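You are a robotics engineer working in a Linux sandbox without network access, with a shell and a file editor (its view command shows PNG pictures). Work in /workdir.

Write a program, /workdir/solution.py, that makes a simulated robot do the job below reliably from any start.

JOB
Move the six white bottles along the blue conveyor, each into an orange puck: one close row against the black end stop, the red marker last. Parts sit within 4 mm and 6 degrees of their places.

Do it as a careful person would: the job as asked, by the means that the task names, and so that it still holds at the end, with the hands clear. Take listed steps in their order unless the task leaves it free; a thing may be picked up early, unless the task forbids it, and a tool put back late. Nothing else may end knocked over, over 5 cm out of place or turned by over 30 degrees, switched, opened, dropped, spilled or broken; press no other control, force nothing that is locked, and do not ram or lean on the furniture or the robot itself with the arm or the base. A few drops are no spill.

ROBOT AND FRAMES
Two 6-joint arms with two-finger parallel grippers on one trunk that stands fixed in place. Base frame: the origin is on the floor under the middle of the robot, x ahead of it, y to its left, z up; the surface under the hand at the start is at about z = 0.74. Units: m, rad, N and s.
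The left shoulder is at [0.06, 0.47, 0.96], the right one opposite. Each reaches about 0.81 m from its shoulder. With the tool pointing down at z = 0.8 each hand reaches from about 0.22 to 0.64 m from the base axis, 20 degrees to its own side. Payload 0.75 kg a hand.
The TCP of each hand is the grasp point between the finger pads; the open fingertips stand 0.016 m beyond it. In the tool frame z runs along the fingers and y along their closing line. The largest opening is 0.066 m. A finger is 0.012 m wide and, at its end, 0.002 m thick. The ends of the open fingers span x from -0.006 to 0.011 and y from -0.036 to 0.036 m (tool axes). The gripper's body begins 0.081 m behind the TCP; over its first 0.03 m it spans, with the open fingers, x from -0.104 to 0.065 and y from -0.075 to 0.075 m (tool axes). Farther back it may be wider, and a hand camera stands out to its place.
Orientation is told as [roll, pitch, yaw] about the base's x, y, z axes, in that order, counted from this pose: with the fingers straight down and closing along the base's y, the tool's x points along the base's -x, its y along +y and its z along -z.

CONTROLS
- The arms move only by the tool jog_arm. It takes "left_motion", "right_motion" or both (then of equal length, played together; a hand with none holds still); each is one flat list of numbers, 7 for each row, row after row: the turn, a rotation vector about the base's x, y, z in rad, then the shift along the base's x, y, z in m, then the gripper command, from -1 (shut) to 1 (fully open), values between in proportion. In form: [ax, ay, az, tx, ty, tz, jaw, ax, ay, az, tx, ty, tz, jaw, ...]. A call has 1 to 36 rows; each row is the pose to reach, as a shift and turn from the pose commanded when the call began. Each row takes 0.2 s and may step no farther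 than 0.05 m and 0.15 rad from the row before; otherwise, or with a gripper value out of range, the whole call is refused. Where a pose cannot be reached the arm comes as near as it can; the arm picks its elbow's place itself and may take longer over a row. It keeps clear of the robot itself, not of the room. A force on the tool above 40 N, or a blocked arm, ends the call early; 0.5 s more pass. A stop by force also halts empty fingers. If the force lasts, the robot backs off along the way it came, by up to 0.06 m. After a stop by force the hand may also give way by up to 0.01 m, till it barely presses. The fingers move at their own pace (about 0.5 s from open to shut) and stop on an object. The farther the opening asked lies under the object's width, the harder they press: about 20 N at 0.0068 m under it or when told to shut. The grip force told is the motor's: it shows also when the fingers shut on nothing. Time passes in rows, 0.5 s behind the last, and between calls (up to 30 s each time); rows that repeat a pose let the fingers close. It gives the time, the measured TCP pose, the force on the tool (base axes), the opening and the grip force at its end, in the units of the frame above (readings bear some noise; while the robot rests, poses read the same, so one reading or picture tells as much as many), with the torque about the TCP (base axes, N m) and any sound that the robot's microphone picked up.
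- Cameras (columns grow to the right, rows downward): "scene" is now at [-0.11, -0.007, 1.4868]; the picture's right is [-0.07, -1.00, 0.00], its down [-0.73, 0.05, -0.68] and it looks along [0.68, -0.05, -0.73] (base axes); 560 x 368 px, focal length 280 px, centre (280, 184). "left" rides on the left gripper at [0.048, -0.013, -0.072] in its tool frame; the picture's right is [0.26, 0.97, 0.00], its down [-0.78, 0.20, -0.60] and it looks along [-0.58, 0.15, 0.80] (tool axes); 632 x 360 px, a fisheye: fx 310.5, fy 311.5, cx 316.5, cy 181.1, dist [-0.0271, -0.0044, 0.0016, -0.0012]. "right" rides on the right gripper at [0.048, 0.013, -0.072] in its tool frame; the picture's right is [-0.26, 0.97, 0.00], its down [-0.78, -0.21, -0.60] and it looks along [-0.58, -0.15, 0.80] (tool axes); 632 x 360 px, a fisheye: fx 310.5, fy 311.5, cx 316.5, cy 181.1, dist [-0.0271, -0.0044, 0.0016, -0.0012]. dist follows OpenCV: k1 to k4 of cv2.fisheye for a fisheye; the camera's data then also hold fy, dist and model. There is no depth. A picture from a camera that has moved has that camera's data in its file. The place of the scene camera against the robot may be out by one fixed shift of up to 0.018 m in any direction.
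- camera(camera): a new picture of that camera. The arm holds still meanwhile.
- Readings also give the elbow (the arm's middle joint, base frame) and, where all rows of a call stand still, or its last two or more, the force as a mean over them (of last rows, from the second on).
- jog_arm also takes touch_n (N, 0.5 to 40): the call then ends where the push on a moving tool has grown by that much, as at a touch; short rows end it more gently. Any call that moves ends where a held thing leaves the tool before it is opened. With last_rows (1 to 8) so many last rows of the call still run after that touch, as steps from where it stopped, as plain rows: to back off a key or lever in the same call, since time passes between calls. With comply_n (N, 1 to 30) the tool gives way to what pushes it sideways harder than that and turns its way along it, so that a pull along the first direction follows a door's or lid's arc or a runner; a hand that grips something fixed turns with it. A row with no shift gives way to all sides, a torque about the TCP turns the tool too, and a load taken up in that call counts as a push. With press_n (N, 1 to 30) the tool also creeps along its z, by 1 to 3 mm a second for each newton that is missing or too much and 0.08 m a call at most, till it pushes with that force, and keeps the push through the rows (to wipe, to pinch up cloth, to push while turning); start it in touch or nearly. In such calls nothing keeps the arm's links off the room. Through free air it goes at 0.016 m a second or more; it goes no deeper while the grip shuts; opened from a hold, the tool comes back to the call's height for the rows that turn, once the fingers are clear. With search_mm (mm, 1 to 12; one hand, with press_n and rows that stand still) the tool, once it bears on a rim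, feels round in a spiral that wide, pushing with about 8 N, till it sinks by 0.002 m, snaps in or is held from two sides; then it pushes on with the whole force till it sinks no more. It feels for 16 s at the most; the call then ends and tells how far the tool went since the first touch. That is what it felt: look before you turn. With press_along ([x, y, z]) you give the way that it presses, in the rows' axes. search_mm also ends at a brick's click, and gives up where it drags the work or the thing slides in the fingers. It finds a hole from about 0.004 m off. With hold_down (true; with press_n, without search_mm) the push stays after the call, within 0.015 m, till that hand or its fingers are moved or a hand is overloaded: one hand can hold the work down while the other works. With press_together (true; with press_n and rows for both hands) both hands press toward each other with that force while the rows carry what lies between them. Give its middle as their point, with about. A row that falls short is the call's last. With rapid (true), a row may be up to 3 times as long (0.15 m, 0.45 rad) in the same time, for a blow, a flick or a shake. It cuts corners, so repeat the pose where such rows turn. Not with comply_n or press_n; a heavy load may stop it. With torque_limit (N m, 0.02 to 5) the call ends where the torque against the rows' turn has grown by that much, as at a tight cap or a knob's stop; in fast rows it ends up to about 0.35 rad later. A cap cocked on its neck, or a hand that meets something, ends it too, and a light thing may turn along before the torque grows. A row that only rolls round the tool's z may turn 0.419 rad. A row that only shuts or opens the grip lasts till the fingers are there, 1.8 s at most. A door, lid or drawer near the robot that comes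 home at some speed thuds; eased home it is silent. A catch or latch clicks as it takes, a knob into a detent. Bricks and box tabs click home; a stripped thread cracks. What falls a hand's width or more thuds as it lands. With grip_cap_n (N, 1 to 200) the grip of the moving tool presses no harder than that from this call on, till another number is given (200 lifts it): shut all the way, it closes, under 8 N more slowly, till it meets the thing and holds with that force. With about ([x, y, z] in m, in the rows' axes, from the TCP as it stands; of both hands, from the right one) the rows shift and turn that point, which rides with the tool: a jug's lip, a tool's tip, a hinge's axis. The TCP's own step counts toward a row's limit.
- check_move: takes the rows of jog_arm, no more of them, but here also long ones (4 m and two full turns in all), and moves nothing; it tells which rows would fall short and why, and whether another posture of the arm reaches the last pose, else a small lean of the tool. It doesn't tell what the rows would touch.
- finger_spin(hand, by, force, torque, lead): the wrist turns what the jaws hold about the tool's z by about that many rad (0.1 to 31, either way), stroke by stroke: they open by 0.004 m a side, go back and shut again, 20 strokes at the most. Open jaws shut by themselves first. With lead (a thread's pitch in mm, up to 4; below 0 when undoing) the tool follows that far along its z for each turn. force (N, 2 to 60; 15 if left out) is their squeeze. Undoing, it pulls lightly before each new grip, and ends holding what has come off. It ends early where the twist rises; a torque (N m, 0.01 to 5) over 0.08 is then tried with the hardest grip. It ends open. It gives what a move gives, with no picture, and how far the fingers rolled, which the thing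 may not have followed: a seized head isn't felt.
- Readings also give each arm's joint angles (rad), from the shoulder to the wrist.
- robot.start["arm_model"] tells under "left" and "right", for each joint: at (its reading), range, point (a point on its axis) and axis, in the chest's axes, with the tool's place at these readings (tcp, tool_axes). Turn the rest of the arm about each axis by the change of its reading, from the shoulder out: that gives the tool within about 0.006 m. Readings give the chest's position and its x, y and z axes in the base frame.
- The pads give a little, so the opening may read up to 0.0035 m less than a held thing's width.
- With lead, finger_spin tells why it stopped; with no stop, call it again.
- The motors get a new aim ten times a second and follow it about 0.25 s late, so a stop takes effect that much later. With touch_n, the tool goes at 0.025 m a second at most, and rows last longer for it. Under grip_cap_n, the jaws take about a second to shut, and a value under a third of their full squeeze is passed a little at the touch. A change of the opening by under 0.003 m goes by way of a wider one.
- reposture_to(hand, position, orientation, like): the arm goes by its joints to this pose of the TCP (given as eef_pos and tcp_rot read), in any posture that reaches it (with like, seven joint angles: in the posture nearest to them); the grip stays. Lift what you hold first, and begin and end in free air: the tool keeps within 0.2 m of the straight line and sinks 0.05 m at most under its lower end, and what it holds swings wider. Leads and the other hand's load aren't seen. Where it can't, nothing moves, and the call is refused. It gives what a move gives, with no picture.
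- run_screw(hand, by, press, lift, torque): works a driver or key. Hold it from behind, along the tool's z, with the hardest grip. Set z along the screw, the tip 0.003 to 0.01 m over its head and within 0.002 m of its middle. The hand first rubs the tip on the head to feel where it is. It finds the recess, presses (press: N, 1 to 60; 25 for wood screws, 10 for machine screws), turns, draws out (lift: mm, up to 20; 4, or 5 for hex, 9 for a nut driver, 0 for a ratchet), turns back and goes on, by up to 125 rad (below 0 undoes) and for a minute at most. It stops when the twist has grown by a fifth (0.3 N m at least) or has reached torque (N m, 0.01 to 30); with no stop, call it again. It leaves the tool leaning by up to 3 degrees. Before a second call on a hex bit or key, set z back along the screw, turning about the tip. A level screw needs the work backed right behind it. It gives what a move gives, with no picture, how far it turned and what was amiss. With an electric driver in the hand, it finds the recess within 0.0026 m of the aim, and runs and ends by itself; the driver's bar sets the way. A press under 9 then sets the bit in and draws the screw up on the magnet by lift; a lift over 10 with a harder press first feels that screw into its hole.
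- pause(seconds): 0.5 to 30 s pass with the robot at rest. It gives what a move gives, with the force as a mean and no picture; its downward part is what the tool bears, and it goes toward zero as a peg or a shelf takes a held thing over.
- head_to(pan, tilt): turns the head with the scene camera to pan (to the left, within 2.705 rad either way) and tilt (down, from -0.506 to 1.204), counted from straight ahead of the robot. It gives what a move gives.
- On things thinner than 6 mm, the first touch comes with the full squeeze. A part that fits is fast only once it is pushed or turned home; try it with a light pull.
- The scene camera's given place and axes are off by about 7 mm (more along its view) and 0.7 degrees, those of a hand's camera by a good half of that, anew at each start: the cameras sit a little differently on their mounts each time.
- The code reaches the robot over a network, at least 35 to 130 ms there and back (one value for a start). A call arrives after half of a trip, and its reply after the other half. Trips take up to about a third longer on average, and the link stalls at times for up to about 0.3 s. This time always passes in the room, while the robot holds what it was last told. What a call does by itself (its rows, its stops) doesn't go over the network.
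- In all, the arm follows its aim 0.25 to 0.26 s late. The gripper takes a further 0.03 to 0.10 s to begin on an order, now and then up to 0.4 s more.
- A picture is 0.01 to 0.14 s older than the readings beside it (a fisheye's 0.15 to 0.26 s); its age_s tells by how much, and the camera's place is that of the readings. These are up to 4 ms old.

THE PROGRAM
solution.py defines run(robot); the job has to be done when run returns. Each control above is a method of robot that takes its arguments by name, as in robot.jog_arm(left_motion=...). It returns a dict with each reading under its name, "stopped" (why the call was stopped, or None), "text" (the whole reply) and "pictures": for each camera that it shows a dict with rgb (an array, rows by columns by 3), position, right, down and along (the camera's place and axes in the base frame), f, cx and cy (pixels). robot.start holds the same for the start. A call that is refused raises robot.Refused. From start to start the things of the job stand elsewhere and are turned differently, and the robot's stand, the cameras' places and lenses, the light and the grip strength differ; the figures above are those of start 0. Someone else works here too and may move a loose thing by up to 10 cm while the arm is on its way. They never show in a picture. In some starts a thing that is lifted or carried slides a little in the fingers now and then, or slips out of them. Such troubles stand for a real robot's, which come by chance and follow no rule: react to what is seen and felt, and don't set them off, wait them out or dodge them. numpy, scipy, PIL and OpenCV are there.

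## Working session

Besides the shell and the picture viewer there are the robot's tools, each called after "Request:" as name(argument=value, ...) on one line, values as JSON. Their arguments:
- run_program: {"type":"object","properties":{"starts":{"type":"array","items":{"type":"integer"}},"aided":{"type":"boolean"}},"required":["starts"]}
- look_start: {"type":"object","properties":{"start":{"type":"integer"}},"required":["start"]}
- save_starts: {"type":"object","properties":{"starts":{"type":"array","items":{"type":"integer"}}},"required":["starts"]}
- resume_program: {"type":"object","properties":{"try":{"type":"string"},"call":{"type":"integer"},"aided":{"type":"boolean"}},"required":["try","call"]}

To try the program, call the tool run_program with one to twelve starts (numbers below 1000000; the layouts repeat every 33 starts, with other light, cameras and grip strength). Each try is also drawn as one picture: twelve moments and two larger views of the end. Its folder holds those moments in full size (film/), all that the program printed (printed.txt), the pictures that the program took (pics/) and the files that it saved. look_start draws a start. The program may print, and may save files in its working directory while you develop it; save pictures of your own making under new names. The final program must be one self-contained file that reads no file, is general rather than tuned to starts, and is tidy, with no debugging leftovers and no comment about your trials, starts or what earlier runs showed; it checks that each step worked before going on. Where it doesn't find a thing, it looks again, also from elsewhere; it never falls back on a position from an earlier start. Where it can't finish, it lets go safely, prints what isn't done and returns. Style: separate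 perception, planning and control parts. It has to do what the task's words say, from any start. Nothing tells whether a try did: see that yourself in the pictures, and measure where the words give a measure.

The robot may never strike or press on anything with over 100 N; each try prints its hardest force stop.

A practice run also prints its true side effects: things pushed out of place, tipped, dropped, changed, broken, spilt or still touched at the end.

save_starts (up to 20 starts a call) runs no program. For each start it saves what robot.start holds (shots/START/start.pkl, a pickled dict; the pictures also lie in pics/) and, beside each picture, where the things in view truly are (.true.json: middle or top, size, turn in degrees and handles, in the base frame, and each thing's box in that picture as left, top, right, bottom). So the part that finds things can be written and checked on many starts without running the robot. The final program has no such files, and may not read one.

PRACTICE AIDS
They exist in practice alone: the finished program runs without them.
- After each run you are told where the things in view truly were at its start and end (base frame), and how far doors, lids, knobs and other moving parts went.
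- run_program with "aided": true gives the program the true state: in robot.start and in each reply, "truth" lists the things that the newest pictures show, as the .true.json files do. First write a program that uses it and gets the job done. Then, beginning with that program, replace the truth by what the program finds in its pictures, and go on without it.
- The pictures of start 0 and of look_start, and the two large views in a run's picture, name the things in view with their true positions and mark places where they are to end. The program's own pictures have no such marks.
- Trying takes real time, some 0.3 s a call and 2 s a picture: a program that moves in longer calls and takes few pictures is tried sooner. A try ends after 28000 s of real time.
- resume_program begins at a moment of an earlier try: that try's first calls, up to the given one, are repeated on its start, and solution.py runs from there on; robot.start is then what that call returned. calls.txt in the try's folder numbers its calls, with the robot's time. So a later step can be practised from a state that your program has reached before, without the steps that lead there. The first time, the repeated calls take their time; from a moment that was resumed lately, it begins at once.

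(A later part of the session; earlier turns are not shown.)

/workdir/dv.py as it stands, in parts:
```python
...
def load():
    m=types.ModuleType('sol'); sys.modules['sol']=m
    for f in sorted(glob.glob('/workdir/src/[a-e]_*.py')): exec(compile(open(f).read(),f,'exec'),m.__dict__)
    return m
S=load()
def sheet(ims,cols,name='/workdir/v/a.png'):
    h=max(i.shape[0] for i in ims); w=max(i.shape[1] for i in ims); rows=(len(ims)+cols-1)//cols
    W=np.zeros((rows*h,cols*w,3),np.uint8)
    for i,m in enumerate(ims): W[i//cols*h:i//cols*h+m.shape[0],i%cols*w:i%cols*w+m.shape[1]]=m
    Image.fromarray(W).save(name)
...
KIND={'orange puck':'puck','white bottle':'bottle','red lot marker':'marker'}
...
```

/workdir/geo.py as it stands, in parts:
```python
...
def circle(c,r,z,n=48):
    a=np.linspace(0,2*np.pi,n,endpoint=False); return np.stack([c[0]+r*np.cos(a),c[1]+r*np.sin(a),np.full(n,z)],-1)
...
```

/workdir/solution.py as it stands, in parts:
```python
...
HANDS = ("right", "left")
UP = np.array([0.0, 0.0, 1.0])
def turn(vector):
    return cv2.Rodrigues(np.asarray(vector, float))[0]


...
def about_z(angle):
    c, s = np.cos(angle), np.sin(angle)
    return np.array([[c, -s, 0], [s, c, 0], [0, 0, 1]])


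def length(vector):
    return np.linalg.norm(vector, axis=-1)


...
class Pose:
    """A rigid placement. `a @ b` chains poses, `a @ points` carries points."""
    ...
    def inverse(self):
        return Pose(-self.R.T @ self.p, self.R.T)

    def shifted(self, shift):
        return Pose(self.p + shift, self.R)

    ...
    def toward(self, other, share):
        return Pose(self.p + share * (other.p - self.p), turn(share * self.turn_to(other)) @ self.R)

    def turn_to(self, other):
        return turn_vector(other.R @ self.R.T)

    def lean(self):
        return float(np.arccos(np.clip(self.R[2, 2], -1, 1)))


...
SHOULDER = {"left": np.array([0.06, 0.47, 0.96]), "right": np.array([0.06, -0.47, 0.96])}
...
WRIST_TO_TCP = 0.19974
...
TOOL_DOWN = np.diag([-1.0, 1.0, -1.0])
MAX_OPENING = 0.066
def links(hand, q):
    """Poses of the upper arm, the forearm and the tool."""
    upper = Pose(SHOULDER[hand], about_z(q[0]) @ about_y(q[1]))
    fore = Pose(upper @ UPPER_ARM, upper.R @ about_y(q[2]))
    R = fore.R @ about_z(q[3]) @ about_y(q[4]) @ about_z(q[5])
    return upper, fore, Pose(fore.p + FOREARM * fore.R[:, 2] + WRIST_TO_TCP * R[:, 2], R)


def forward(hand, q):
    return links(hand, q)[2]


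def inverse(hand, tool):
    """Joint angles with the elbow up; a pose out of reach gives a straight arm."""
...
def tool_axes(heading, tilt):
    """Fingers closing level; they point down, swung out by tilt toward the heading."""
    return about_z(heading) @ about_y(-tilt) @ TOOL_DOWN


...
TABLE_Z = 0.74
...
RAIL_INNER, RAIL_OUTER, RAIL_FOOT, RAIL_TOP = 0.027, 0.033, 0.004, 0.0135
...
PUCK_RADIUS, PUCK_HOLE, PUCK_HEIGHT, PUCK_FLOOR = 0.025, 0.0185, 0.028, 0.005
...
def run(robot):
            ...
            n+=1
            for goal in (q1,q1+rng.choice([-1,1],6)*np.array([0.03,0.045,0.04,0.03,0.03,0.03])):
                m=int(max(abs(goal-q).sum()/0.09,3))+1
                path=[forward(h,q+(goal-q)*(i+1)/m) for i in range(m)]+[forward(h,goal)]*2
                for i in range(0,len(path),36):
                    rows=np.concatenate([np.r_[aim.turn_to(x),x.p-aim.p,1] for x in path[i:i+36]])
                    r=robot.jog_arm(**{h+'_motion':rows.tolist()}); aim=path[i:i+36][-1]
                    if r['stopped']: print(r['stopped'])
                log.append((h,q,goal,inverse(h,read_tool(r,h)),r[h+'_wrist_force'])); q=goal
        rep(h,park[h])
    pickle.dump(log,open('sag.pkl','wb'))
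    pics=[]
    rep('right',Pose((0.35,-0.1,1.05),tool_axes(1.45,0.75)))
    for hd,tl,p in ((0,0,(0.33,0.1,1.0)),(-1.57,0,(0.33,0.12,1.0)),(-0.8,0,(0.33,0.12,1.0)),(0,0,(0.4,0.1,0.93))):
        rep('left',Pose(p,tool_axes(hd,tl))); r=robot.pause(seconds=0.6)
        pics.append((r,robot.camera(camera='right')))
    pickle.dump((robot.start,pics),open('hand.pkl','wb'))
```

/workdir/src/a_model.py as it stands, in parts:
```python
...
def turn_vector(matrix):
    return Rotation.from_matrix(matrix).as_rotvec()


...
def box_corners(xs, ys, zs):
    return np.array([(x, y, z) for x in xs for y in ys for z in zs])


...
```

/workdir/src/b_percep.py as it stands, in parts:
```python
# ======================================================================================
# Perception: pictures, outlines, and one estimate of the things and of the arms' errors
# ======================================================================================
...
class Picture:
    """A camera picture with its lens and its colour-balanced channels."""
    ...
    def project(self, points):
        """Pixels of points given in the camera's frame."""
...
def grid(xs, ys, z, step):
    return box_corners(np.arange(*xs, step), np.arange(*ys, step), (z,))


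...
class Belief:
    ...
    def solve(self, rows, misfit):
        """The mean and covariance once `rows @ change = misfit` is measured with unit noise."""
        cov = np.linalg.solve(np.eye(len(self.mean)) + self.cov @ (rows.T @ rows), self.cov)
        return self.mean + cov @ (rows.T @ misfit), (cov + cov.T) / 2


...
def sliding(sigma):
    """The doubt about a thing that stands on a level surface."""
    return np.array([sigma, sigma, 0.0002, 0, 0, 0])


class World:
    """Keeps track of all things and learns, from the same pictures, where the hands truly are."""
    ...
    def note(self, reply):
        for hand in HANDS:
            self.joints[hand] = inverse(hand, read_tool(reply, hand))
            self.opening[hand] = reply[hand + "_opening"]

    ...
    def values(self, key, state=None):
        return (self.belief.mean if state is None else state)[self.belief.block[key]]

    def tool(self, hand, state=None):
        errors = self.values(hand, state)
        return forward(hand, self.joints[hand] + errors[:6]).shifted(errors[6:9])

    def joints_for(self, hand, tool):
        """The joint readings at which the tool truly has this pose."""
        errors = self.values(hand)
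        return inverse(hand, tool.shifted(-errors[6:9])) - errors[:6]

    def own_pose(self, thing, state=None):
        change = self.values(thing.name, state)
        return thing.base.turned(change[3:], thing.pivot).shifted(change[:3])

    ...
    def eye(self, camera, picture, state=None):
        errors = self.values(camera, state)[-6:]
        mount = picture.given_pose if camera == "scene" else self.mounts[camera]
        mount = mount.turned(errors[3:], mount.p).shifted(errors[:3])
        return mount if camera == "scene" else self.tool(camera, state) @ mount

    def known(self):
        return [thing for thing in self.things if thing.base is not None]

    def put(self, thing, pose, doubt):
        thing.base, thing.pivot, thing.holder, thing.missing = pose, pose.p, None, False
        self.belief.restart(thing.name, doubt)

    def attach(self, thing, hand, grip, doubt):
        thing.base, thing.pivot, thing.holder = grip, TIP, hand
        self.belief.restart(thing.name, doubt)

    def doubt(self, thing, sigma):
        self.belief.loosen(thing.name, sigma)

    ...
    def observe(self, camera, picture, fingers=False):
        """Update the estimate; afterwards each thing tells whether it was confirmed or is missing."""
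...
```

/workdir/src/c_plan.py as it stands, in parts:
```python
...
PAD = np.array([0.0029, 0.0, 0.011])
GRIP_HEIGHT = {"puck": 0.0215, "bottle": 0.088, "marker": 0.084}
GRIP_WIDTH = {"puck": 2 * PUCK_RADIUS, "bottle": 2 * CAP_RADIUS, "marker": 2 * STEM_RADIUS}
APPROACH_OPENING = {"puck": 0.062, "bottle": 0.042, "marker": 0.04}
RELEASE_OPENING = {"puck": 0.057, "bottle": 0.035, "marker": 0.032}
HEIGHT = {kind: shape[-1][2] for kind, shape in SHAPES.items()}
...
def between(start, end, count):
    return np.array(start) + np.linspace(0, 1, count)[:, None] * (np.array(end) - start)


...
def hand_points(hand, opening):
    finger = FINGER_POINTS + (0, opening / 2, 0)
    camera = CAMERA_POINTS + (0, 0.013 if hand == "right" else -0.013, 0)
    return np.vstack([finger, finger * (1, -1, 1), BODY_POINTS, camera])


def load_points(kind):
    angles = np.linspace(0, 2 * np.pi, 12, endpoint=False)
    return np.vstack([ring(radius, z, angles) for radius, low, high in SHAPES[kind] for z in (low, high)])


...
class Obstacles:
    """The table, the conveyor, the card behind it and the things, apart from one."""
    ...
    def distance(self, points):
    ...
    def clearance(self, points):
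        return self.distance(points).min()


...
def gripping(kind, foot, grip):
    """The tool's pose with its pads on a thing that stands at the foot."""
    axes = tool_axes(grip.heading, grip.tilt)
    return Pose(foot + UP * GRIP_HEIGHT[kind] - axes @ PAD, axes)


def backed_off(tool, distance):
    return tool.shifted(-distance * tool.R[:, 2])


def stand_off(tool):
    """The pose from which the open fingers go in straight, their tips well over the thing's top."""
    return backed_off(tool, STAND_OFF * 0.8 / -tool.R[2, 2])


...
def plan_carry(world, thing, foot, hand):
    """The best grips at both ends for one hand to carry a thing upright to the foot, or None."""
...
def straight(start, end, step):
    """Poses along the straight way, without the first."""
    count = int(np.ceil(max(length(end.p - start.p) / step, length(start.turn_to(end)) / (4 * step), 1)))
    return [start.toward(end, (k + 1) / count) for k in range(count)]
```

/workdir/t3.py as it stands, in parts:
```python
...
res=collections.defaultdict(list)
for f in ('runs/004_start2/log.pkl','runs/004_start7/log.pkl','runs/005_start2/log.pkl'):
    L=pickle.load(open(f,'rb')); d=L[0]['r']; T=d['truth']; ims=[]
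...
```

```bash
cd /workdir; cat >> src/c_plan.py <<'E'


def transit(world, hand, goal, load=None):
    """Poses from the tool's own to the goal, just high enough over all that lies on the way."""
    start, obstacles = world.tool(hand), Obstacles(world, load)
    points, margin, step = hand_points(hand, world.opening[hand]), 0.035, 0.03
    if load:
        points = np.vstack([points, world.own_pose(load) @ load_points(load.kind)])
        margin, step = 0.012, 0.016
    first, last = world.joints[hand], world.joints_for(hand, goal)
    count = int(max(length(goal.p - start.p) / 0.008, np.abs(last - first).max() / 0.04)) + 2
    poses = [world.tool_at(hand, joints) for joints in between(first, last, count)]
    if length((goal.p - start.p)[:2]) < 0.012 and length(start.turn_to(goal)) < 0.1:
        return straight(start, goal, step)
    lowest = []
    for pose in poses:
        height = min(start.p[2], goal.p[2])
        while (gap := obstacles.clearance(pose @ points + UP * (height - pose.p[2]))) < margin and height < 1.1:
            height += max(margin - gap, 0.002)
        lowest.append(height)
    lowest[0], lowest[-1] = max(lowest[0], start.p[2]), max(lowest[-1], goal.p[2])
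    along = np.r_[0, np.cumsum([length((b.p - a.p)[:2]) for a, b in zip(poses, poses[1:])])]
    apart = np.maximum(np.abs(along[:, None] - along) - 0.02, 0)
    heights = (np.array(lowest) - (1.2 if load else 0.3) * apart).max(axis=1)
    corners = [start] + [pose.shifted(UP * (height - pose.p[2])) for pose, height in zip(poses, heights)] + [goal]
    return resampled(corners, step)


def resampled(corners, step):
    """Poses at an even pace along the corners, without the first."""
    marks = np.r_[0, np.cumsum([max(length(b.p - a.p), length(a.turn_to(b)) / 4, 1e-9) for a, b in zip(corners, corners[1:])])]
    places = np.interp(np.linspace(0, marks[-1], int(marks[-1] / step) + 2)[1:], marks, np.arange(len(marks)))
    return [corners[int(at)].toward(corners[min(int(at) + 1, len(corners) - 1)], at % 1) for at in places]


def relay_spots(world, thing):
    """Free spots on the table for passing a thing on, the handiest first."""
    obstacles, belt = Obstacles(world, thing), world.pose(world.belt)
    spots = grid((0.28, belt.p[0] - 0.08), (-0.2, 0.2), TABLE_Z, 0.02)
    room = obstacles.distance(spots + UP * 0.001)
    return spots
E
cat > src/d_ctrl.py <<'E'


# ======================================================================================
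# Control: moving soft arms precisely, and the skills built on that
# ======================================================================================


class Trouble(Exception):
    """A step did not work; the job takes stock and goes on from what it finds."""


def droop(hand, joints):
    """How far each joint sags under gravity, and how far friction makes it trail its aim."""
    _, fore, tool = links(hand, joints)
    outward = about_z(joints[0])[:, 0]
    wrist = tool.p - WRIST_TO_TCP * tool.R[:, 2]
    elbow_out, wrist_out, tool_out = (np.array([fore.p, wrist, tool.p]) - SHOULDER[hand]) @ outward
    torque = np.cross(tool.p - wrist, -UP)
    sag = np.array([0.0, 0.0163 * elbow_out + 0.0192 * wrist_out + 0.0158 * tool_out,
                    0.0295 * (wrist_out - elbow_out) + 0.0046 * (tool_out - elbow_out),
                    0.045 * torque @ fore.R[:, 2], 0.037 * torque @ (fore.R @ about_z(joints[3]))[:, 1], 0.0])
    return sag, np.array([0.0046, 0.62 * abs(sag[1]), 0.008, 0.002, 0.0016, 0.0044])


class Arm:
    """Drives one arm so that its tool truly gets to the poses asked, in spite of sag and friction."""

    def __init__(self, robot, world, hand):
        self.robot, self.world, self.hand = robot, world, hand
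        self.aim = None
        self.way, self.extra = np.zeros(6), np.zeros(6)
        self.opening = MAX_OPENING
        self.reply = robot.start

    def take(self, reply):
        self.reply = reply
        self.world.note(reply)

    @property
    def tool(self):
        return self.world.tool(self.hand)

    def reposture(self, pose):
        """Go by the joints to a pose as the motors read it; afterwards the commanded pose is known."""
        like = np.insert(inverse(self.hand, pose), 2, 0.0)
        angles = Rotation.from_matrix(pose.R @ TOOL_DOWN).as_euler("xyz")
        self.take(self.robot.reposture_to(hand=self.hand, position=pose.p.tolist(), orientation=angles.tolist(),
                                          like=like.tolist()))
        self.aim, self.way, self.extra = pose, np.zeros(6), np.zeros(6)

    def aim_for(self, joints):
        sag, play = droop(self.hand, joints)
        return forward(self.hand, joints - sag + play * self.way + self.extra)

    def send(self, aims, **options):
        steps, last = [], self.aim
        for aim in aims:
            steps += straight(last, aim, 0.036)
            last = aim
        for first in range(0, len(steps), 36):
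            part = steps[first:first + 36]
            rows = [np.r_[self.aim.turn_to(aim), aim.p - self.aim.p, 2 * self.opening / MAX_OPENING - 1] for aim in part]
            self.take(self.robot.jog_arm(**{self.hand + "_motion": np.concatenate(rows).tolist()}, **options))
            self.aim = part[-1]
            if self.reply["stopped"]:
                self.aim = self.aim_for(self.world.joints[self.hand])
                raise Trouble(f"the {self.hand} arm stopped: {self.reply['stopped']}")

    def follow(self, poses, rest=2):
        aims, last = [], self.world.joints[self.hand]
        for pose in poses:
            joints = self.world.joints_for(self.hand, pose)
            joints[2] = max(joints[2], 0.4)
            moving = np.abs(joints - last) > 0.0015
            self.extra[moving & (np.sign(joints - last) != self.way)] = 0.0
            self.way[moving] = np.sign(joints - last)[moving]
            last = np.where(moving, joints, last)
            aims.append(self.aim_for(joints))
        self.send(aims + aims[-1:] * rest)

    def move(self, goal, step=0.012):
        self.follow(straight(self.tool, goal, step))

    def travel(self, goal, load=None):
        self.follow(transit(self.world, self.hand, goal, load))

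    def settle(self, goal, point, tolerance, height_tolerance=0.0015):
        """Nudge the joints until a point of the tool is where the goal has it. Gives what is left."""
        weights = 1 / np.r_[tolerance, tolerance, height_tolerance, [0.008] * 3]
        for attempt in range(7):
            tool, joints = self.tool, self.world.joints[self.hand]
            error = np.r_[goal @ point - tool @ point, tool.turn_to(goal)]
            if attempt == 6 or (length(error[:2]) < tolerance and abs(error[2]) < height_tolerance and length(error[3:]) < 0.015):
                return error[:3]
            moved = [self.world.tool_at(self.hand, joints + 1e-5 * step) for step in np.eye(6)]
            slopes = np.array([np.r_[m @ point - tool @ point, tool.turn_to(m)] for m in moved]).T * 1e5 * weights[:, None]
            used = np.ones(6, bool)
            for _ in range(2):
                change = np.zeros(6)
                part = slopes[:, used]
                change[used] = np.linalg.solve(part.T @ part + np.eye(used.sum()) / 0.012 ** 2, part.T @ (error * weights))
                used = np.abs(change) > min(0.0006, 0.5 * np.abs(change).max())
            change *= used
            sag, play = droop(self.hand, joints)
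            way = np.where(used, np.sign(change), self.way)
            aim = inverse(self.hand, self.aim) + change
            aim = np.where(way != self.way, joints + change - sag + 0.9 * play * way, aim)
            self.way, self.extra = way, aim - (joints + change - sag + play * way)
            self.send([forward(self.hand, aim)] * 2)

    def set_opening(self, opening):
        self.opening = opening
        self.send([self.aim] * 4)
E
python3 - <<'E'
s=open('/workdir/src/b_percep.py').read()
s=s.replace('''    def tool(self, hand, state=None):
        errors = self.values(hand, state)
        return forward(hand, self.joints[hand] + errors[:6]).shifted(errors[6:9])
''','''    def tool(self, hand, state=None):
        return self.tool_at(hand, self.joints[hand], state)

    def tool_at(self, hand, joints, state=None):
        errors = self.values(hand, state)
        return forward(hand, joints + errors[:6]).shifted(errors[6:9])
''')
open('/workdir/src/b_percep.py','w').write(s)
E
cat > devlog.py <<'E'


# ---- development wrapper
import pickle, time, traceback
LOG = []
def _slim(r):
    r = dict(r); r.pop('text', None)
    if r.get('pictures'):
        r['pictures'] = {c: dict(p, rgb=cv2.imencode('.png', np.ascontiguousarray(p['rgb']))[1].tobytes()) for c, p in r['pictures'].items()}
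    return r
class Logged:
    def __init__(s, robot):
        s._r = robot; s.start = robot.start; s.Refused = robot.Refused; s.truth = robot.start.get('truth'); s.n = 0
        LOG.append(('start', {}, _slim(robot.start)))
    def __getattr__(s, name):
        def call(**kw):
            s.n += 1
            try:
                r = getattr(s._r, name)(**kw)
            except s.Refused as e:
                LOG.append((name, kw, str(e))); raise
            LOG.append((name, kw, _slim(r)))
            s.truth = r.get('truth')
            if r.get('stopped'): print('   STOPPED', s.n, r['stopped'])
            return r
        return call
_KIND = {'orange puck': 'puck', 'white bottle': 'bottle', 'red lot marker': 'marker'}
def true_of(job, thing):
    c = [x for x in job.robot.truth or [] if _KIND.get(x['name']) == thing.kind]
    p = job.world.pose(thing) @ (UP * HEIGHT[thing.kind] / 2)
    if not c: return 'no truth'
    x = min(c, key=lambda x: length(p - x['centre']))
    return 'true %s tilt %s err %s' % (x['centre'], x['tilt'], mm(p - x['centre']))
def mm(v): return np.round(np.asarray(v) * 1000, 1).tolist()
_run = run
def run(robot):
    t0 = time.time()
    try:
        _run(Logged(robot))
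    except Exception:
        traceback.print_exc(); print(traceback.format_exc())
    finally:
        print('calls', len(LOG), 'pictures', sum(l[0] == 'camera' for l in LOG), 'real', round(time.time() - t0), 'cpu', round(time.process_time()))
        if not hasattr(robot, 'replay'): pickle.dump(LOG, open('log.pkl', 'wb'))
E
cat > exp2.py <<'E'


class Job:
    def __init__(self, robot):
        self.robot, self.world = robot, World(robot.start)
        self.arms = {hand: Arm(robot, self.world, hand) for hand in HANDS}

    def look(self, camera):
        self.world.observe(camera, Picture(self.robot.camera(camera=camera)["pictures"][camera]))
        w = self.world
        print(self.robot.n, 'look', camera, ''.join('-' if t.base is None else 'C' if t.confirmed else 'M' if t.missing else '.' for t in w.things), mm(w.pose(w.belt).p))

    def rest_pose(self, hand):
        return Pose((0.3, 0.55 if hand == "left" else -0.55, 1.1), TOOL_DOWN)

    def begin(self):
        for hand in HANDS:
            self.world.observe(hand, Picture(self.robot.start["pictures"][hand]), fingers=True)
            self.arms[hand].reposture(self.rest_pose(hand))
        self.robot.head_to(pan=0.0, tilt=0.8)
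        self.robot.pause(seconds=0.6)
        self.look("scene")
        belt = self.world.pose(self.world.belt).p
        for hand, views in (("left", ((0.37, 0.12, 0.98, -0.7, 0.0), (0.42, 0.2, 0.97, 0.3, 0.15), (0.40, 0.15, 0.96, -1.3, 0.3))),
                            ("right", ((0.37, -0.12, 0.98, 0.7, 0.0), (0.42, -0.1, 0.97, 1.3, 0.3), (belt[0] - 0.04, belt[1] + 0.1, 0.92, -0.9, 0.0)))):
            for *p, heading, tilt in views:
                self.arms[hand].travel(Pose(p, tool_axes(heading, tilt)))
                self.look(hand)
            if hand == "left":
                self.arms[hand].travel(self.rest_pose(hand))

    def pick(self, thing, hand, grip):
        arm, w = self.arms[hand], self.world
        arm.opening = APPROACH_OPENING[thing.kind]
        arm.travel(stand_off(gripping(thing.kind, w.pose(thing).p, grip)))
        self.look(hand)
        print('  pick', thing.name, true_of(self, thing), thing.confirmed)
        goal = gripping(thing.kind, w.pose(thing).p, grip)
        arm.follow(straight(arm.tool, backed_off(goal, 0.025), 0.008) + straight(backed_off(goal, 0.025), goal, 0.008))
        n = self.robot.n; e0 = goal @ PAD - arm.tool @ PAD
        print('  settle', mm(e0), mm(arm.settle(goal, PAD, 0.0012)), self.robot.n - n)
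        standing = w.pose(thing)
        arm.set_opening(0.0)
        print('  grip', arm.reply[hand + '_opening'], arm.reply[hand + '_grasp_force'], true_of(self, thing))
        if abs(w.opening[hand] - GRIP_WIDTH[thing.kind] + 0.001) > 0.004:
            raise Trouble("missed")
        grip = arm.tool.inverse() @ standing
        grip = grip.shifted((0, -(grip @ (UP * GRIP_HEIGHT[thing.kind]))[1], 0))
        w.attach(thing, hand, grip, np.array([0.001, 0.0005, 0.001, 0.01, 0.015, 0.015]))

    def holding(self, thing, foot, grip):
        """The tool's pose at which the held thing stands upright at the foot."""
        own = self.world.own_pose(thing)
        axes = tool_axes(grip.heading, grip.tilt)
        axes = turn(np.cross(axes @ own.R[:, 2], UP)) @ axes
        return Pose(foot - axes @ own.p, axes)

    def held_look(self, thing):
        before = self.world.own_pose(thing)
        self.look(thing.holder)
        own = self.world.own_pose(thing)
        print('  held', mm(own.p), 'shift', mm(own.p - before.p), 'turn', np.degrees(before.turn_to(own)).round(1), thing.confirmed, true_of(self, thing), 'lean %.1f' % np.degrees(self.world.pose(thing).lean()))

    def place(self, thing, where, grip, rise, slide=0.0):
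        hand, w = thing.holder, self.world
        arm = self.arms[hand]
        arm.travel(self.holding(thing, where() + UP * (rise + 0.012), grip), thing)
        w.doubt(thing, np.array([0.001, 0.0002, 0.001, 0.002, 0.01, 0.01]))
        self.held_look(thing)
        point = w.own_pose(thing).p
        goal = self.holding(thing, where() + UP * (rise + 0.003), grip)
        arm.move(goal, 0.005)
        n = self.robot.n; e0 = goal @ point - arm.tool @ point
        print('  settle', mm(e0), mm(arm.settle(goal, point, 0.0006)), self.robot.n - n, true_of(self, thing))
        if rise > 0.015:
            goal = self.holding(thing, where() + UP * (rise - 0.006), grip)
            arm.move(goal, 0.003)
            print('  entered', mm(goal @ point - arm.tool @ point), true_of(self, thing), arm.reply[hand + '_wrist_force'])
            if (arm.tool @ point - goal @ point)[2] > 0.0035:
                self.held_look(thing)
                raise Trouble('on rim')
        goal = self.holding(thing, where() + UP * (0.002 if slide else -0.003), grip)
        arm.move(goal, 0.005)
        print('  down', mm(goal @ point - arm.tool @ point), true_of(self, thing), arm.reply[hand + '_wrist_force'])
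        if slide:
            goal = goal.shifted((0, -slide, 0))
            arm.move(goal, 0.003)
            print('  slid', mm(goal @ point - arm.tool @ point), true_of(self, thing), arm.reply[hand + '_wrist_force'])
            goal = arm.tool.shifted((0, 0, -0.004))
            arm.move(goal, 0.003)
            print('  down', mm(goal @ point - arm.tool @ point), true_of(self, thing), arm.reply[hand + '_wrist_force'])
        foot = w.pose(thing).p
        arm.set_opening(RELEASE_OPENING[thing.kind])
        w.put(thing, Pose(np.r_[foot[:2], where()[2]]), sliding(0.002))
        arm.move(stand_off(arm.tool))
        self.look(hand)
        print('  placed', true_of(self, thing), thing.confirmed)

    def carry(self, thing, hand, where, rise, slide=0.0):
        plan = plan_carry(self.world, thing, where(), hand)
        print(thing.name, hand, mm(self.world.pose(thing).p), '->', mm(where()), plan and (round(plan.cost, 2), np.degrees([plan.source.heading, plan.target.heading, plan.target.tilt]).round()))
        if not plan:
            raise Trouble('no plan')
        self.pick(thing, hand, plan.source)
        self.place(thing, where, plan.target, rise, slide)

    def go(self):
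        w = self.world
        self.begin()
        pucks = sorted(w.pucks, key=lambda t: length(w.pose(t).p - SHOULDER["right"]))
        for k, puck in enumerate(pucks):
            def where():
                y = 0.025 if k == 0 else (w.pose(w.belt).inverse() @ w.pose(pucks[k - 1]).p)[1] + 0.05
                return w.pose(w.belt) @ (0, y + 0.005, 0)
            self.carry(puck, "right", where, RAIL_TOP, 0.008)
        for bottle, puck in list(zip(sorted(w.bottles, key=lambda t: -w.pose(t).p[1]), pucks[::-1]))[:3]:
            self.arms["right"].travel(self.rest_pose("right"))
            spot = np.array([0.44, 0.04, TABLE_Z])
            self.carry(bottle, "left", lambda: spot, 0.002)
            self.arms["left"].travel(self.rest_pose("left"))
            self.carry(bottle, "right", lambda: w.pose(puck).p + UP * PUCK_FLOOR, PUCK_HEIGHT - PUCK_FLOOR)


def run(robot):
    Job(robot).go()
E
cat src/[a-d]_*.py exp2.py devlog.py > solution.py
cat > t4.py <<'E'
from dv import *
L=pickle.load(open('runs/004_start2/log.pkl','rb')); d=L[0]['r']
w=S.World(d)
for h in S.HANDS: w.observe(h,S.Picture(d['pictures'][h]),fingers=True)
for e in L[1:5]:
    w.note(e['r']); w.observe(e['kind'],S.Picture(e['p']['pictures'][e['kind']]))
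pucks = sorted(w.pucks, key=lambda t: S.length(w.pose(t).p - S.SHOULDER["right"]))
for k,p in enumerate(pucks):
    t0=time.time(); foot=w.pose(w.belt)@(0,0.03+0.05*k,0)
    c=S.plan_carry(w,p,foot,'right'); print(k,w.pose(p).p*1000,c and (c.cost,np.degrees([c.source.heading,c.target.heading,c.target.tilt])),time.time()-t0)
    w.put(p,S.Pose(foot-[0,0.005,0]),S.sliding(0.001))
t0=time.time(); P=S.transit(w,'right',S.Pose((0.5,-0.3,0.85),S.TOOL_DOWN)); print(np.array([p.p for p in P])*1000,time.time()-t0)
E
python3 t4.py
```

```text
0 [ 360.3 -167.4  740. ] (np.float64(0.8815947270289227), array([45.2, 71.3,  0. ])) 0.6177504062652588
1 [ 458.2 -233.8  740. ] (np.float64(0.5863577336832688), array([ 20.7, -43.4,   5. ])) 0.5500667095184326
2 [388.3 -82.1 740. ] (np.float64(0.4401798218573481), array([49.8, 41.7,  0. ])) 0.5012261867523193
3 [308.   21.4 740. ] (np.float64(0.6487516199736588), array([ 63.2, -43.6,   5. ])) 0.5653281211853027
4 [486.8 -95.5 740. ] (np.float64(0.5197113134476885), array([ 11.3, -39.2,  20. ])) 0.48914408683776855
5 [449.6  79.7 740. ] (np.float64(1.1524059107362745), array([ 54.7, -35.2,  30. ])) 0.32371068000793457
[[ 464.4 -175.1  943.9]
 [ 478.1 -197.5  936. ]
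 [ 488.5 -221.7  928.1]
 [ 495.7 -247.   920.2]
 [ 499.6 -273.   912.3]
 [ 500.  -299.3  904.4]
 [ 500.  -300.   877.5]
 [ 500.  -300.   850. ]] 0.03234291076660156
```

Request:
run_program(starts=[2], aided=true)

```text
start 2: the program ran to its end; ended at 114 s after 62 calls; force stops 0; side effects: none; picture: runs/007_start2/film.png
truly, at the start (base frame, m): orange puck middle [0.362, -0.166, 0.754], turned 90.0 degrees; white bottle middle [0.567, 0.135, 0.85], turned -62.0 degrees; orange puck middle [0.46, -0.232, 0.754], turned -97.0 degrees; white bottle middle [0.564, 0.187, 0.85], turned -53.0 degrees; orange puck middle [0.488, -0.094, 0.754], turned -100.0 degrees; white bottle middle [0.566, 0.239, 0.85], turned -60.0 degrees; orange puck middle [0.39, -0.081, 0.754], turned -156.0 degrees; white bottle middle [0.564, 0.291, 0.85], turned -112.0 degrees; orange puck middle [0.31, 0.022, 0.754], turned 9.0 degrees; white bottle middle [0.565, 0.343, 0.85], turned -90.0 degrees; orange puck middle [0.451, 0.08, 0.754], turned -60.0 degrees; white bottle middle [0.567, 0.395, 0.85], turned -61.0 degrees; red lot marker middle [0.463, 0.175, 0.788], turned -6.0 degrees
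truly, at the end (base frame, m): orange puck middle [0.561, -0.367, 0.83], turned 147.0 degrees; white bottle middle [0.567, 0.135, 0.85], turned -62.0 degrees; orange puck middle [0.563, -0.313, 0.816], turned -160.0 degrees; white bottle middle [0.564, 0.187, 0.85], turned -53.0 degrees; orange puck middle [0.488, -0.094, 0.754], turned -100.0 degrees; white bottle middle [0.566, 0.239, 0.85], turned -60.0 degrees; orange puck middle [0.326, -0.069, 0.754], turned -154.0 degrees; white bottle middle [0.564, 0.291, 0.85], turned -112.0 degrees; orange puck middle [0.31, 0.022, 0.754], turned 9.0 degrees; white bottle middle [0.565, 0.343, 0.85], turned -90.0 degrees; orange puck middle [0.451, 0.08, 0.754], turned -60.0 degrees; white bottle middle [0.567, 0.395, 0.85], turned -61.0 degrees; red lot marker middle [0.463, 0.175, 0.788], turned -6.0 degrees; leaflet middle [0.782, 0.102, 0.873], turned -90.0 degrees
2.,   5.]))
41 look right .....C....... [563.3, -393.0, 802.1]
  pick puck 5 true [0.46, -0.232, 0.754] tilt 0 err [-2.9, 2.2, -0.0] True
  settle [0.0, -0.1, -0.1] [0.0, -0.1, -0.1] 0
  grip 0.0489 24.0 true [0.461, -0.232, 0.754] tilt 0 err [-3.9, 2.2, -0.0]
45 look right .....C....... [563.2, -392.9, 802.1]
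  held [4.6, -0.1, 32.1] shift [-1.3, -0.2, -0.5] turn [ 0.  -0.2 -0. ] True true [0.565, -0.308, 0.841] tilt 0 err [-2.3, 1.1, -0.0] lean 0.4
  settle [0.8, 1.5, 1.8] [0.1, 0.6, 0.2] 6 true [0.564, -0.306, 0.833] tilt 0 err [-1.4, 0.5, -0.6]
  down [0.7, -0.6, 0.3] true [0.564, -0.305, 0.818] tilt 0 err [-2.0, 0.6, -0.2] [0.8, 0.7, 1.1]
  slid [1.4, -0.6, 1.6] true [0.563, -0.313, 0.817] tilt 0 err [-1.6, 0.6, -0.4] [10.4, 3.8, -2.8]
  down [0.1, -0.0, -3.0] true [0.563, -0.313, 0.816] tilt 0 err [-1.7, 0.5, -0.4] [-5.6, -1.6, 7.4]
58 look right .M...C....... [563.3, -393.2, 802.2]
  placed true [0.563, -0.313, 0.816] tilt 0 err [-1.9, 0.7, 0.1] True
puck 3 right [387.0, -79.1, 740.0] -> [562.6, -257.3, 802.2] (np.float64(0.41), array([50., 43.,  0.]))
60 look right .CCMC........ [563.3, -393.1, 802.2]
  pick puck 3 true [0.336, -0.065, 0.754] tilt 0 err [51.0, -14.0, -0.0] False
  settle [0.2, -0.0, 0.0] [0.2, -0.0, 0.0] 0
  grip 0.0 18.9 true [0.326, -0.069, 0.754] tilt 0 err [61.0, -10.0, -0.0]
Traceback (most recent call last):
  File "solution.py", line 1226, in run
    _run(Logged(robot))
    ~~~~^^^^^^^^^^^^^^^
  File "solution.py", line 1187, in run
    Job(robot).go()
    ~~~~~~~~~~~~~^^
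  File "solution.py", line 1177, in go
    self.carry(puck, "right", where, RAIL_TOP, 0.008)
    ~~~~~~~~~~^^^^^^^^^^^^^^^^^^^^^^^^^^^^^^^^^^^^^^^
  File "solution.py", line 1166, in carry
    self.pick(thing, hand, plan.source)
    ~~~~~~~~~^^^^^^^^^^^^^^^^^^^^^^^^^^
  File "solution.py", line 1108, in pick
    raise Trouble("missed")
<run_path>.Trouble: missed
Traceback (most recent call last):
  File "solution.py", line 1226, in run
    _run(Logged(robot))
    ~~~~^^^^^^^^^^^^^^^
  File "solution.py", line 1187, in run
    Job(robot).go()
    ~~~~~~~~~~~~~^^
  File "solution.py", line 1177, in go
    self.carry(puck, "right", where, RAIL_TOP, 0.008)
    ~~~~~~~~~~^^^^^^^^^^^^^^^^^^^^^^^^^^^^^^^^^^^^^^^
  File "solution.py", line 1166, in carry
    self.pick(thing, hand, plan.source)
    ~~~~~~~~~^^^^^^^^^^^^^^^^^^^^^^^^^^
  File "solution.py", line 1108, in pick
    raise Trouble("missed")
<run_path>.Trouble: missed

calls 63 pictures 14 real 134 cpu 10
```

```bash
cd /workdir; cat $(ls -d runs/* | tail -1)/printed.txt
```

```text
5 look scene CCCCCCCCCCCCC [581.0, -400.5, 802.0]
7 look left C.C.C.CC.CCCC [571.3, -395.5, 802.0]
9 look left C.......CCCCC [571.8, -394.7, 802.0]
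11 look left CCCCCCCCCC... [571.1, -393.8, 802.1]
14 look right .CCCCCCCCCC.. [566.6, -395.3, 802.1]
16 look right C.C.C.CCCCCCC [568.3, -394.4, 802.1]
18 look right ............. [564.1, -393.5, 802.1]
puck 1 right [359.9, -164.0, 740.1] -> [563.9, -363.5, 802.1] (np.float64(0.88), array([46., 72.,  0.]))
20 look right .C.CCCC...... [564.2, -393.5, 802.1]
  pick puck 1 true [0.362, -0.166, 0.754] tilt 0 err [-2.2, 1.8, 0.1] True
  settle [0.8, 1.2, 0.5] [0.9, -0.1, 1.0] 2
  grip 0.0487 23.9 true [0.361, -0.166, 0.754] tilt 0 err [-1.2, 1.8, 0.1]
26 look right ............. [563.9, -393.1, 802.1]
  held [0.9, 0.1, 31.6] shift [0.0, 0.0, 0.0] turn [0. 0. 0.] False true [0.567, -0.367, 0.847] tilt 9 err [-1.2, 4.3, -2.1] lean 0.6
  settle [-2.8, -2.8, -5.8] [0.1, -1.0, -0.4] 6 true [0.564, -0.367, 0.836] tilt 50 err [-0.3, 4.8, -3.0]
  down [-1.4, -3.1, -7.2] true [0.566, -0.365, 0.83] tilt 56 err [-1.0, 4.9, -4.7] [-2.3, 2.6, 11.6]
  slid [-2.0, -10.9, -7.2] true [0.566, -0.366, 0.83] tilt 56 err [-0.5, 5.6, -4.7] [5.0, 6.5, 12.5]
  down [-0.6, -0.2, -3.8] true [0.566, -0.365, 0.83] tilt 56 err [0.0, 4.8, -5.0] [2.2, 3.2, 11.4]
39 look right ............. [563.4, -392.8, 802.1]
  placed true [0.567, -0.365, 0.83] tilt 56 err [-0.6, 5.0, -13.9] False
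puck 5 right [457.0, -229.4, 740.0] -> [563.0, -305.0, 802.1] (np.float64(0.47), array([ 21., -42.,   5.]))
41 look right .....C....... [563.3, -393.0, 802.1]
  pick puck 5 true [0.46, -0.232, 0.754] tilt 0 err [-2.9, 2.2, -0.0] True
  settle [0.0, -0.1, -0.1] [0.0, -0.1, -0.1] 0
  grip 0.0489 24.0 true [0.461, -0.232, 0.754] tilt 0 err [-3.9, 2.2, -0.0]
45 look right .....C....... [563.2, -392.9, 802.1]
  held [4.6, -0.1, 32.1] shift [-1.3, -0.2, -0.5] turn [ 0.  -0.2 -0. ] True true [0.565, -0.308, 0.841] tilt 0 err [-2.3, 1.1, -0.0] lean 0.4
  settle [0.8, 1.5, 1.8] [0.1, 0.6, 0.2] 6 true [0.564, -0.306, 0.833] tilt 0 err [-1.4, 0.5, -0.6]
  down [0.7, -0.6, 0.3] true [0.564, -0.305, 0.818] tilt 0 err [-2.0, 0.6, -0.2] [0.8, 0.7, 1.1]
  slid [1.4, -0.6, 1.6] true [0.563, -0.313, 0.817] tilt 0 err [-1.6, 0.6, -0.4] [10.4, 3.8, -2.8]
  down [0.1, -0.0, -3.0] true [0.563, -0.313, 0.816] tilt 0 err [-1.7, 0.5, -0.4] [-5.6, -1.6, 7.4]
58 look right .M...C....... [563.3, -393.2, 802.2]
  placed true [0.563, -0.313, 0.816] tilt 0 err [-1.9, 0.7, 0.1] True
puck 3 right [387.0, -79.1, 740.0] -> [562.6, -257.3, 802.2] (np.float64(0.41), array([50., 43.,  0.]))
60 look right .CCMC........ [563.3, -393.1, 802.2]
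  pick puck 3 true [0.336, -0.065, 0.754] tilt 0 err [51.0, -14.0, -0.0] False
  settle [0.2, -0.0, 0.0] [0.2, -0.0, 0.0] 0
  grip 0.0 18.9 true [0.326, -0.069, 0.754] tilt 0 err [61.0, -10.0, -0.0]
Traceback (most recent call last):
  File "solution.py", line 1226, in run
    _run(Logged(robot))
    ~~~~^^^^^^^^^^^^^^^
  File "solution.py", line 1187, in run
    Job(robot).go()
    ~~~~~~~~~~~~~^^
  File "solution.py", line 1177, in go
    self.carry(puck, "right", where, RAIL_TOP, 0.008)
    ~~~~~~~~~~^^^^^^^^^^^^^^^^^^^^^^^^^^^^^^^^^^^^^^^
  File "solution.py", line 1166, in carry
    self.pick(thing, hand, plan.source)
    ~~~~~~~~~^^^^^^^^^^^^^^^^^^^^^^^^^^
  File "solution.py", line 1108, in pick
    raise Trouble("missed")
<run_path>.Trouble: missed
Traceback (most recent call last):
  File "solution.py", line 1226, in run
    _run(Logged(robot))
    ~~~~^^^^^^^^^^^^^^^
  File "solution.py", line 1187, in run
    Job(robot).go()
    ~~~~~~~~~~~~~^^
  File "solution.py", line 1177, in go
    self.carry(puck, "right", where, RAIL_TOP, 0.008)
    ~~~~~~~~~~^^^^^^^^^^^^^^^^^^^^^^^^^^^^^^^^^^^^^^^
  File "solution.py", line 1166, in carry
    self.pick(thing, hand, plan.source)
    ~~~~~~~~~^^^^^^^^^^^^^^^^^^^^^^^^^^
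  File "solution.py", line 1108, in pick
    raise Trouble("missed")
<run_path>.Trouble: missed

calls 63 pictures 14 real 134 cpu 10
```

```bash
cd /workdir; ls -l --time-style=full-iso runs/006_start*/solution.py runs/006_start*/sag.pkl runs/006_start*/film.png runs/007_start2/film.png runs/007_start2/log.pkl | cut -c30-; cat >> dv.py <<'E'
def loadlog(run):
    d=glob.glob(f'/workdir/runs/{run}*')[0]
    L=pickle.load(open(d+'/log.pkl','rb'))
    for n,k,r in L:
        if isinstance(r,dict):
            for p in (r.get('pictures') or {}).values(): p['rgb']=cv2.imdecode(np.frombuffer(p['rgb'],np.uint8),1)
    return L
def pics(run,idx,cols=2,s=1):
    L=loadlog(run); ims=[]
    for i in idx:
        im=list(L[i][2]['pictures'].values())[0]['rgb']; im=cv2.resize(im,None,fx=s,fy=s,interpolation=cv2.INTER_AREA if s<1 else cv2.INTER_CUBIC)
        cv2.putText(im,str(i),(5,20),0,0.7,(255,255,0),2); ims.append(im)
    sheet(ims,cols)
E
python3 -c "
from dv import *
pics('007',[18,20,26,39,45,58])
L=loadlog('007')
for i in range(22,40): print(i,L[i][0],[ (t['centre'],t['tilt'],t['yaw']) for t in L[i][2]['truth'] if t['centre'][2]>0.76 and 'puck' in t['name']],L[i][2].get('right_eef_pos'),L[i][2].get('right_opening'))
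"
```

```text
888 1970-01-01 00:00:00.000000000 +0000 runs/006_start1/film.png
809 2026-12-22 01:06:43.716145519 +0000 runs/006_start1/sag.pkl
644 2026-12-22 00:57:57.936623718 +0000 runs/006_start1/solution.py
239 1970-01-01 00:00:00.000000000 +0000 runs/006_start2/film.png
809 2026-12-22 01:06:38.632011967 +0000 runs/006_start2/sag.pkl
644 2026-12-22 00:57:58.294437721 +0000 runs/006_start2/solution.py
952 1970-01-01 00:00:00.000000000 +0000 runs/006_start5/film.png
809 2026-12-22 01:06:54.968867477 +0000 runs/006_start5/sag.pkl
644 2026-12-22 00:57:57.727297246 +0000 runs/006_start5/solution.py
737 1970-01-01 00:00:00.000000000 +0000 runs/007_start2/film.pngls: cannot access 'runs/007_start2/log.pkl': No such file or directory
Traceback (most recent call last):
  File "<string>", line 3, in <module>
    pics('007',[18,20,26,39,45,58])
    ~~~~^^^^^^^^^^^^^^^^^^^^^^^^^^^
  File "/workdir/dv.py", line 38, in pics
    L=loadlog(run); ims=[]
  File "/workdir/dv.py", line 32, in loadlog
    L=pickle.load(open(d+'/log.pkl','rb'))
                  ~~~~^^^^^^^^^^^^^^^^^^^
FileNotFoundError: [Errno 2] No such file or directory: '/workdir/runs/007_start2/log.pkl'
```

View /workdir/v/a.png

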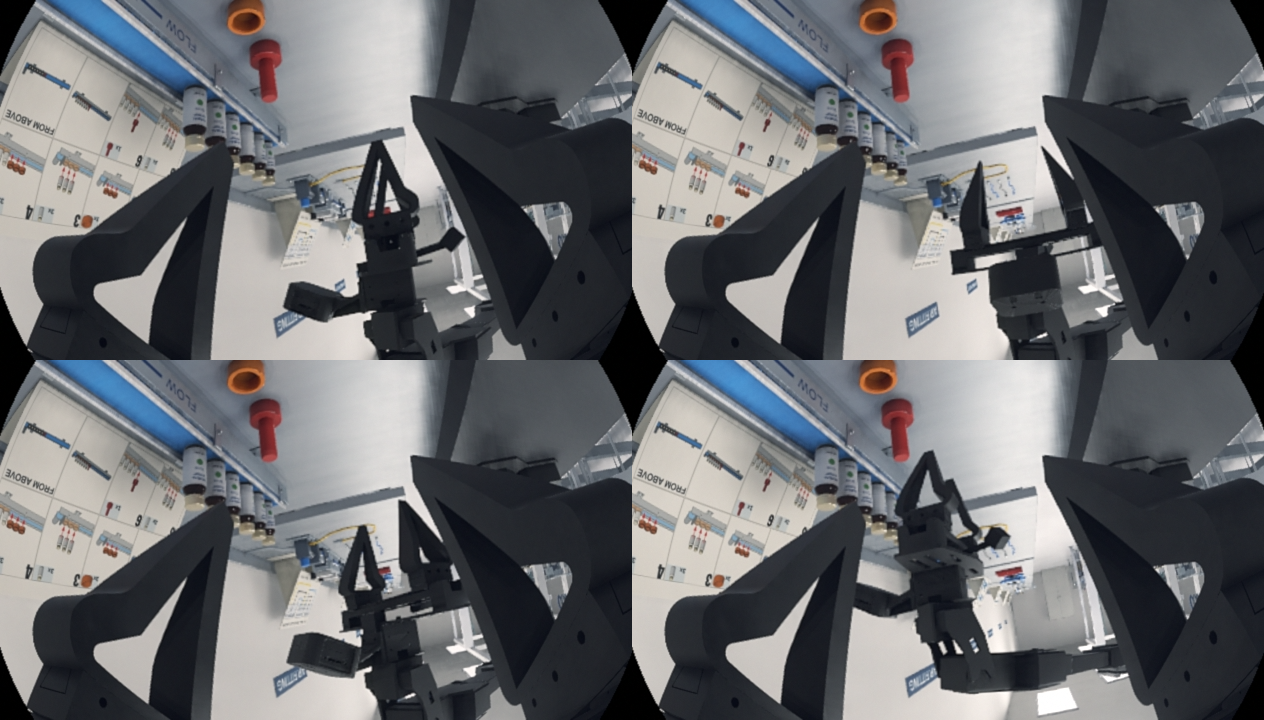

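```bash
cd /workdir; sed -i "s/if not hasattr(robot, 'replay'):/if type(robot).__name__ != 'Replay':/" devlog.py; ls runs/007_start2/pics | tr '\n' ' '; python3 -c "
from dv import *
F=sorted(glob.glob('runs/007_start2/pics/*right.png'))
print(F)
sheet([np.array(Image.open(f).convert('RGB')) for f in F[3:9]],2)
"
```

```text
000_left.json 000_left.png 000_right.json 000_right.png 000_scene.json 000_scene.png 006_scene.json 006_scene.png 009_left.json 009_left.png 011_left.json 011_left.png 014_left.json 014_left.png 018_right.json 018_right.png 020_right.json 020_right.png 023_right.json 023_right.png 026_right.json 026_right.png 034_right.json 034_right.png 049_right.json 049_right.png 052_right.json 052_right.png 057_right.json 057_right.png 072_right.json 072_right.png 075_right.json 075_right.png ['runs/007_start2/pics/000_right.png', 'runs/007_start2/pics/018_right.png', 'runs/007_start2/pics/020_right.png', 'runs/007_start2/pics/023_right.png', 'runs/007_start2/pics/026_right.png', 'runs/007_start2/pics/034_right.png', 'runs/007_start2/pics/049_right.png', 'runs/007_start2/pics/052_right.png', 'runs/007_start2/pics/057_right.png', 'runs/007_start2/pics/072_right.png', 'runs/007_start2/pics/075_right.png']
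```

View /workdir/v/a.png

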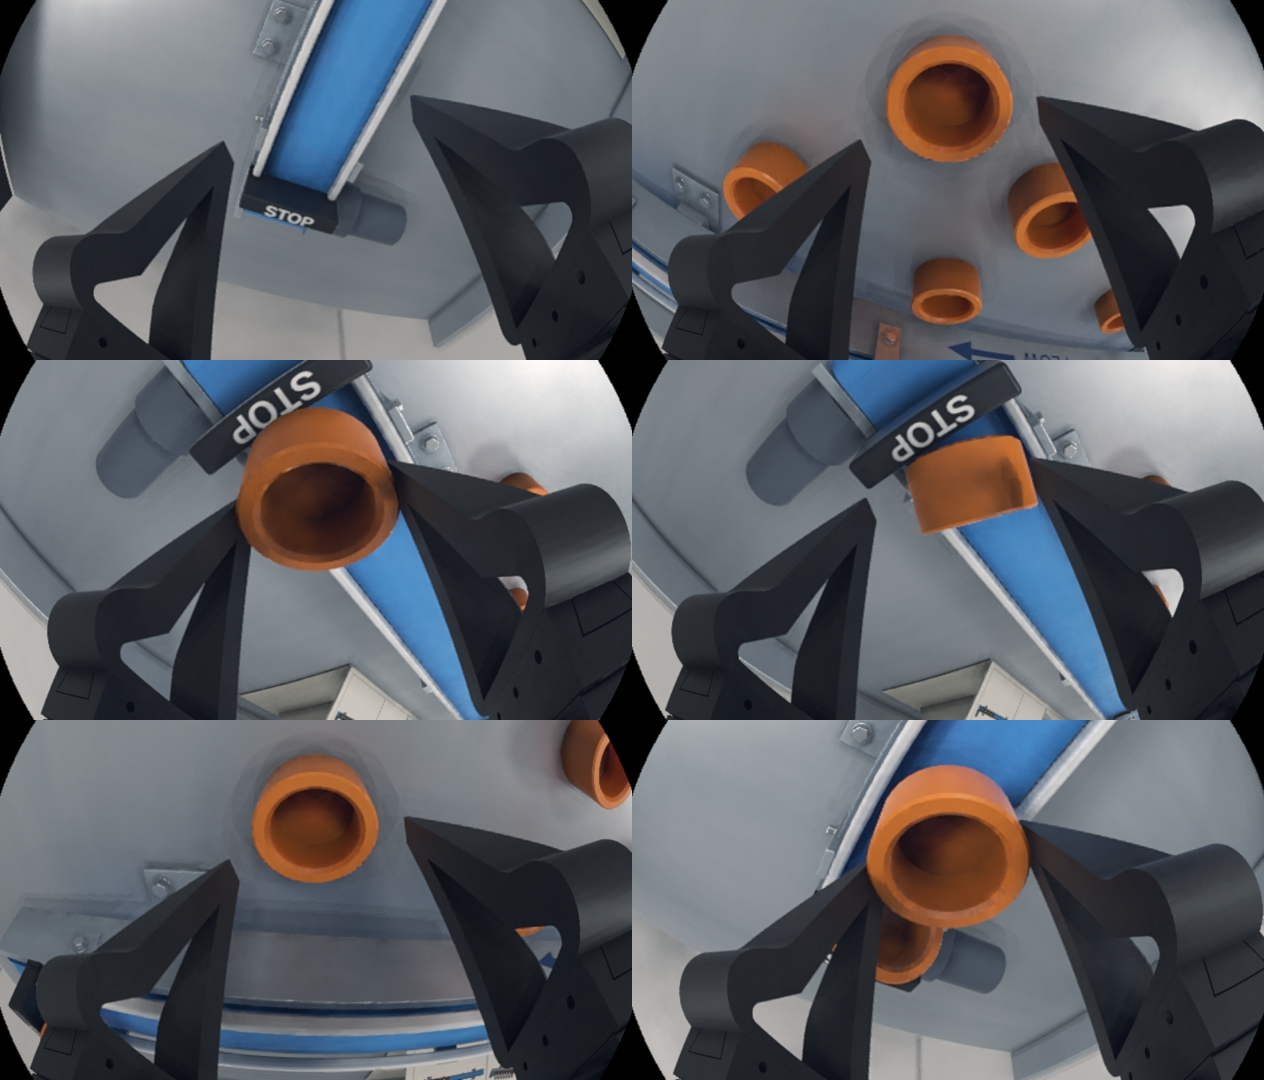

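```bash
cd /workdir; cat > t5.py <<'E'
from dv import *
L=pickle.load(open('runs/005_start2/log.pkl','rb')); d=L[0]['r']; T=d['truth']
w=S.World(d)
for h in S.HANDS: w.observe(h,S.Picture(d['pictures'][h]),fingers=True)
S.THING_DRIFT[:]=0
for kind,lst in (('puck',w.pucks),('bottle',w.bottles),('marker',[w.marker])):
    for t,x in zip(lst,[x for x in T if KIND.get(x['name'])==kind]): w.put(t,S.Pose(x['centre'][:2]+[x['foot_top_z'][0]]),S.sliding(0.0003))
for i,e in enumerate(L[1:15],1):
    w.note(e['r']); w.observe(e['kind'],S.Picture(e['p']['pictures'][e['kind']]))
print(w.pose(w.belt).p*1000,np.degrees(S.turn_vector(w.pose(w.belt).R)))
V=[]
for i in (9,10,11,12,14,7):
    e=L[i]; data=e['p']['pictures']['right']; pic=S.Picture(data); w.note(e['r']); w.joints['right']=S.inverse('right',pic.given_pose@w.mounts['right'].inverse())
    V.append((data,w.eye('right',pic)))
pickle.dump([(a,b.p,b.R) for a,b in V],open('v/stopviews.pkl','wb'))
E
python3 t5.py; cat > t6.py <<'E'
from dv import *
V=pickle.load(open('v/stopviews.pkl','rb'))
x0,hw,y0,th,z0,z1=[float(a)/1000 for a in sys.argv[1:7]]
ims=[]
for data,p,R in V:
    pic=S.Picture(data); eye=S.Pose(p,R); s=4
    c=pic.project(eye.inverse()@np.array([x0,y0,0.82])); c0=np.clip(c-[80,60],0,[632-160,360-120]).astype(int)
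    im=cv2.resize((255*(data['rgb'][c0[1]:c0[1]+120,c0[0]:c0[0]+160]/255)**0.6).astype(np.uint8),None,fx=s,fy=s,interpolation=cv2.INTER_CUBIC)
    C=S.box_corners((x0-hw,x0+hw),(y0,y0-th),(.802+z0,.802+z1))
    segs=[(a,b,(255,0,0)) for a in C for b in C if (abs(a-b)>1e-9).sum()==1]
    segs+=[(np.array([x0+sd*x,y0,.802+z]),np.array([x0+sd*x,y0+.06,.802+z]),(0,255,0)) for sd in(-1,1) for x,z in((S.RAIL_INNER,S.RAIL_TOP),(S.RAIL_OUTER,S.RAIL_TOP))]
    for a,b,col in segs:
        for q in pic.project(eye.inverse()@(a+np.linspace(0,1,12)[:,None]*(b-a))): cv2.circle(im,tuple(np.round((q-c0+.5)*s-.5).astype(int).tolist()),1,col,-1)
    ims.append(im)
sheet(ims,2)
E
python3 t6.py 565 36 -390 12 4 36
```

```text
[ 565.9 -396.2  801.8] [-0.  -0.   0.2]
```

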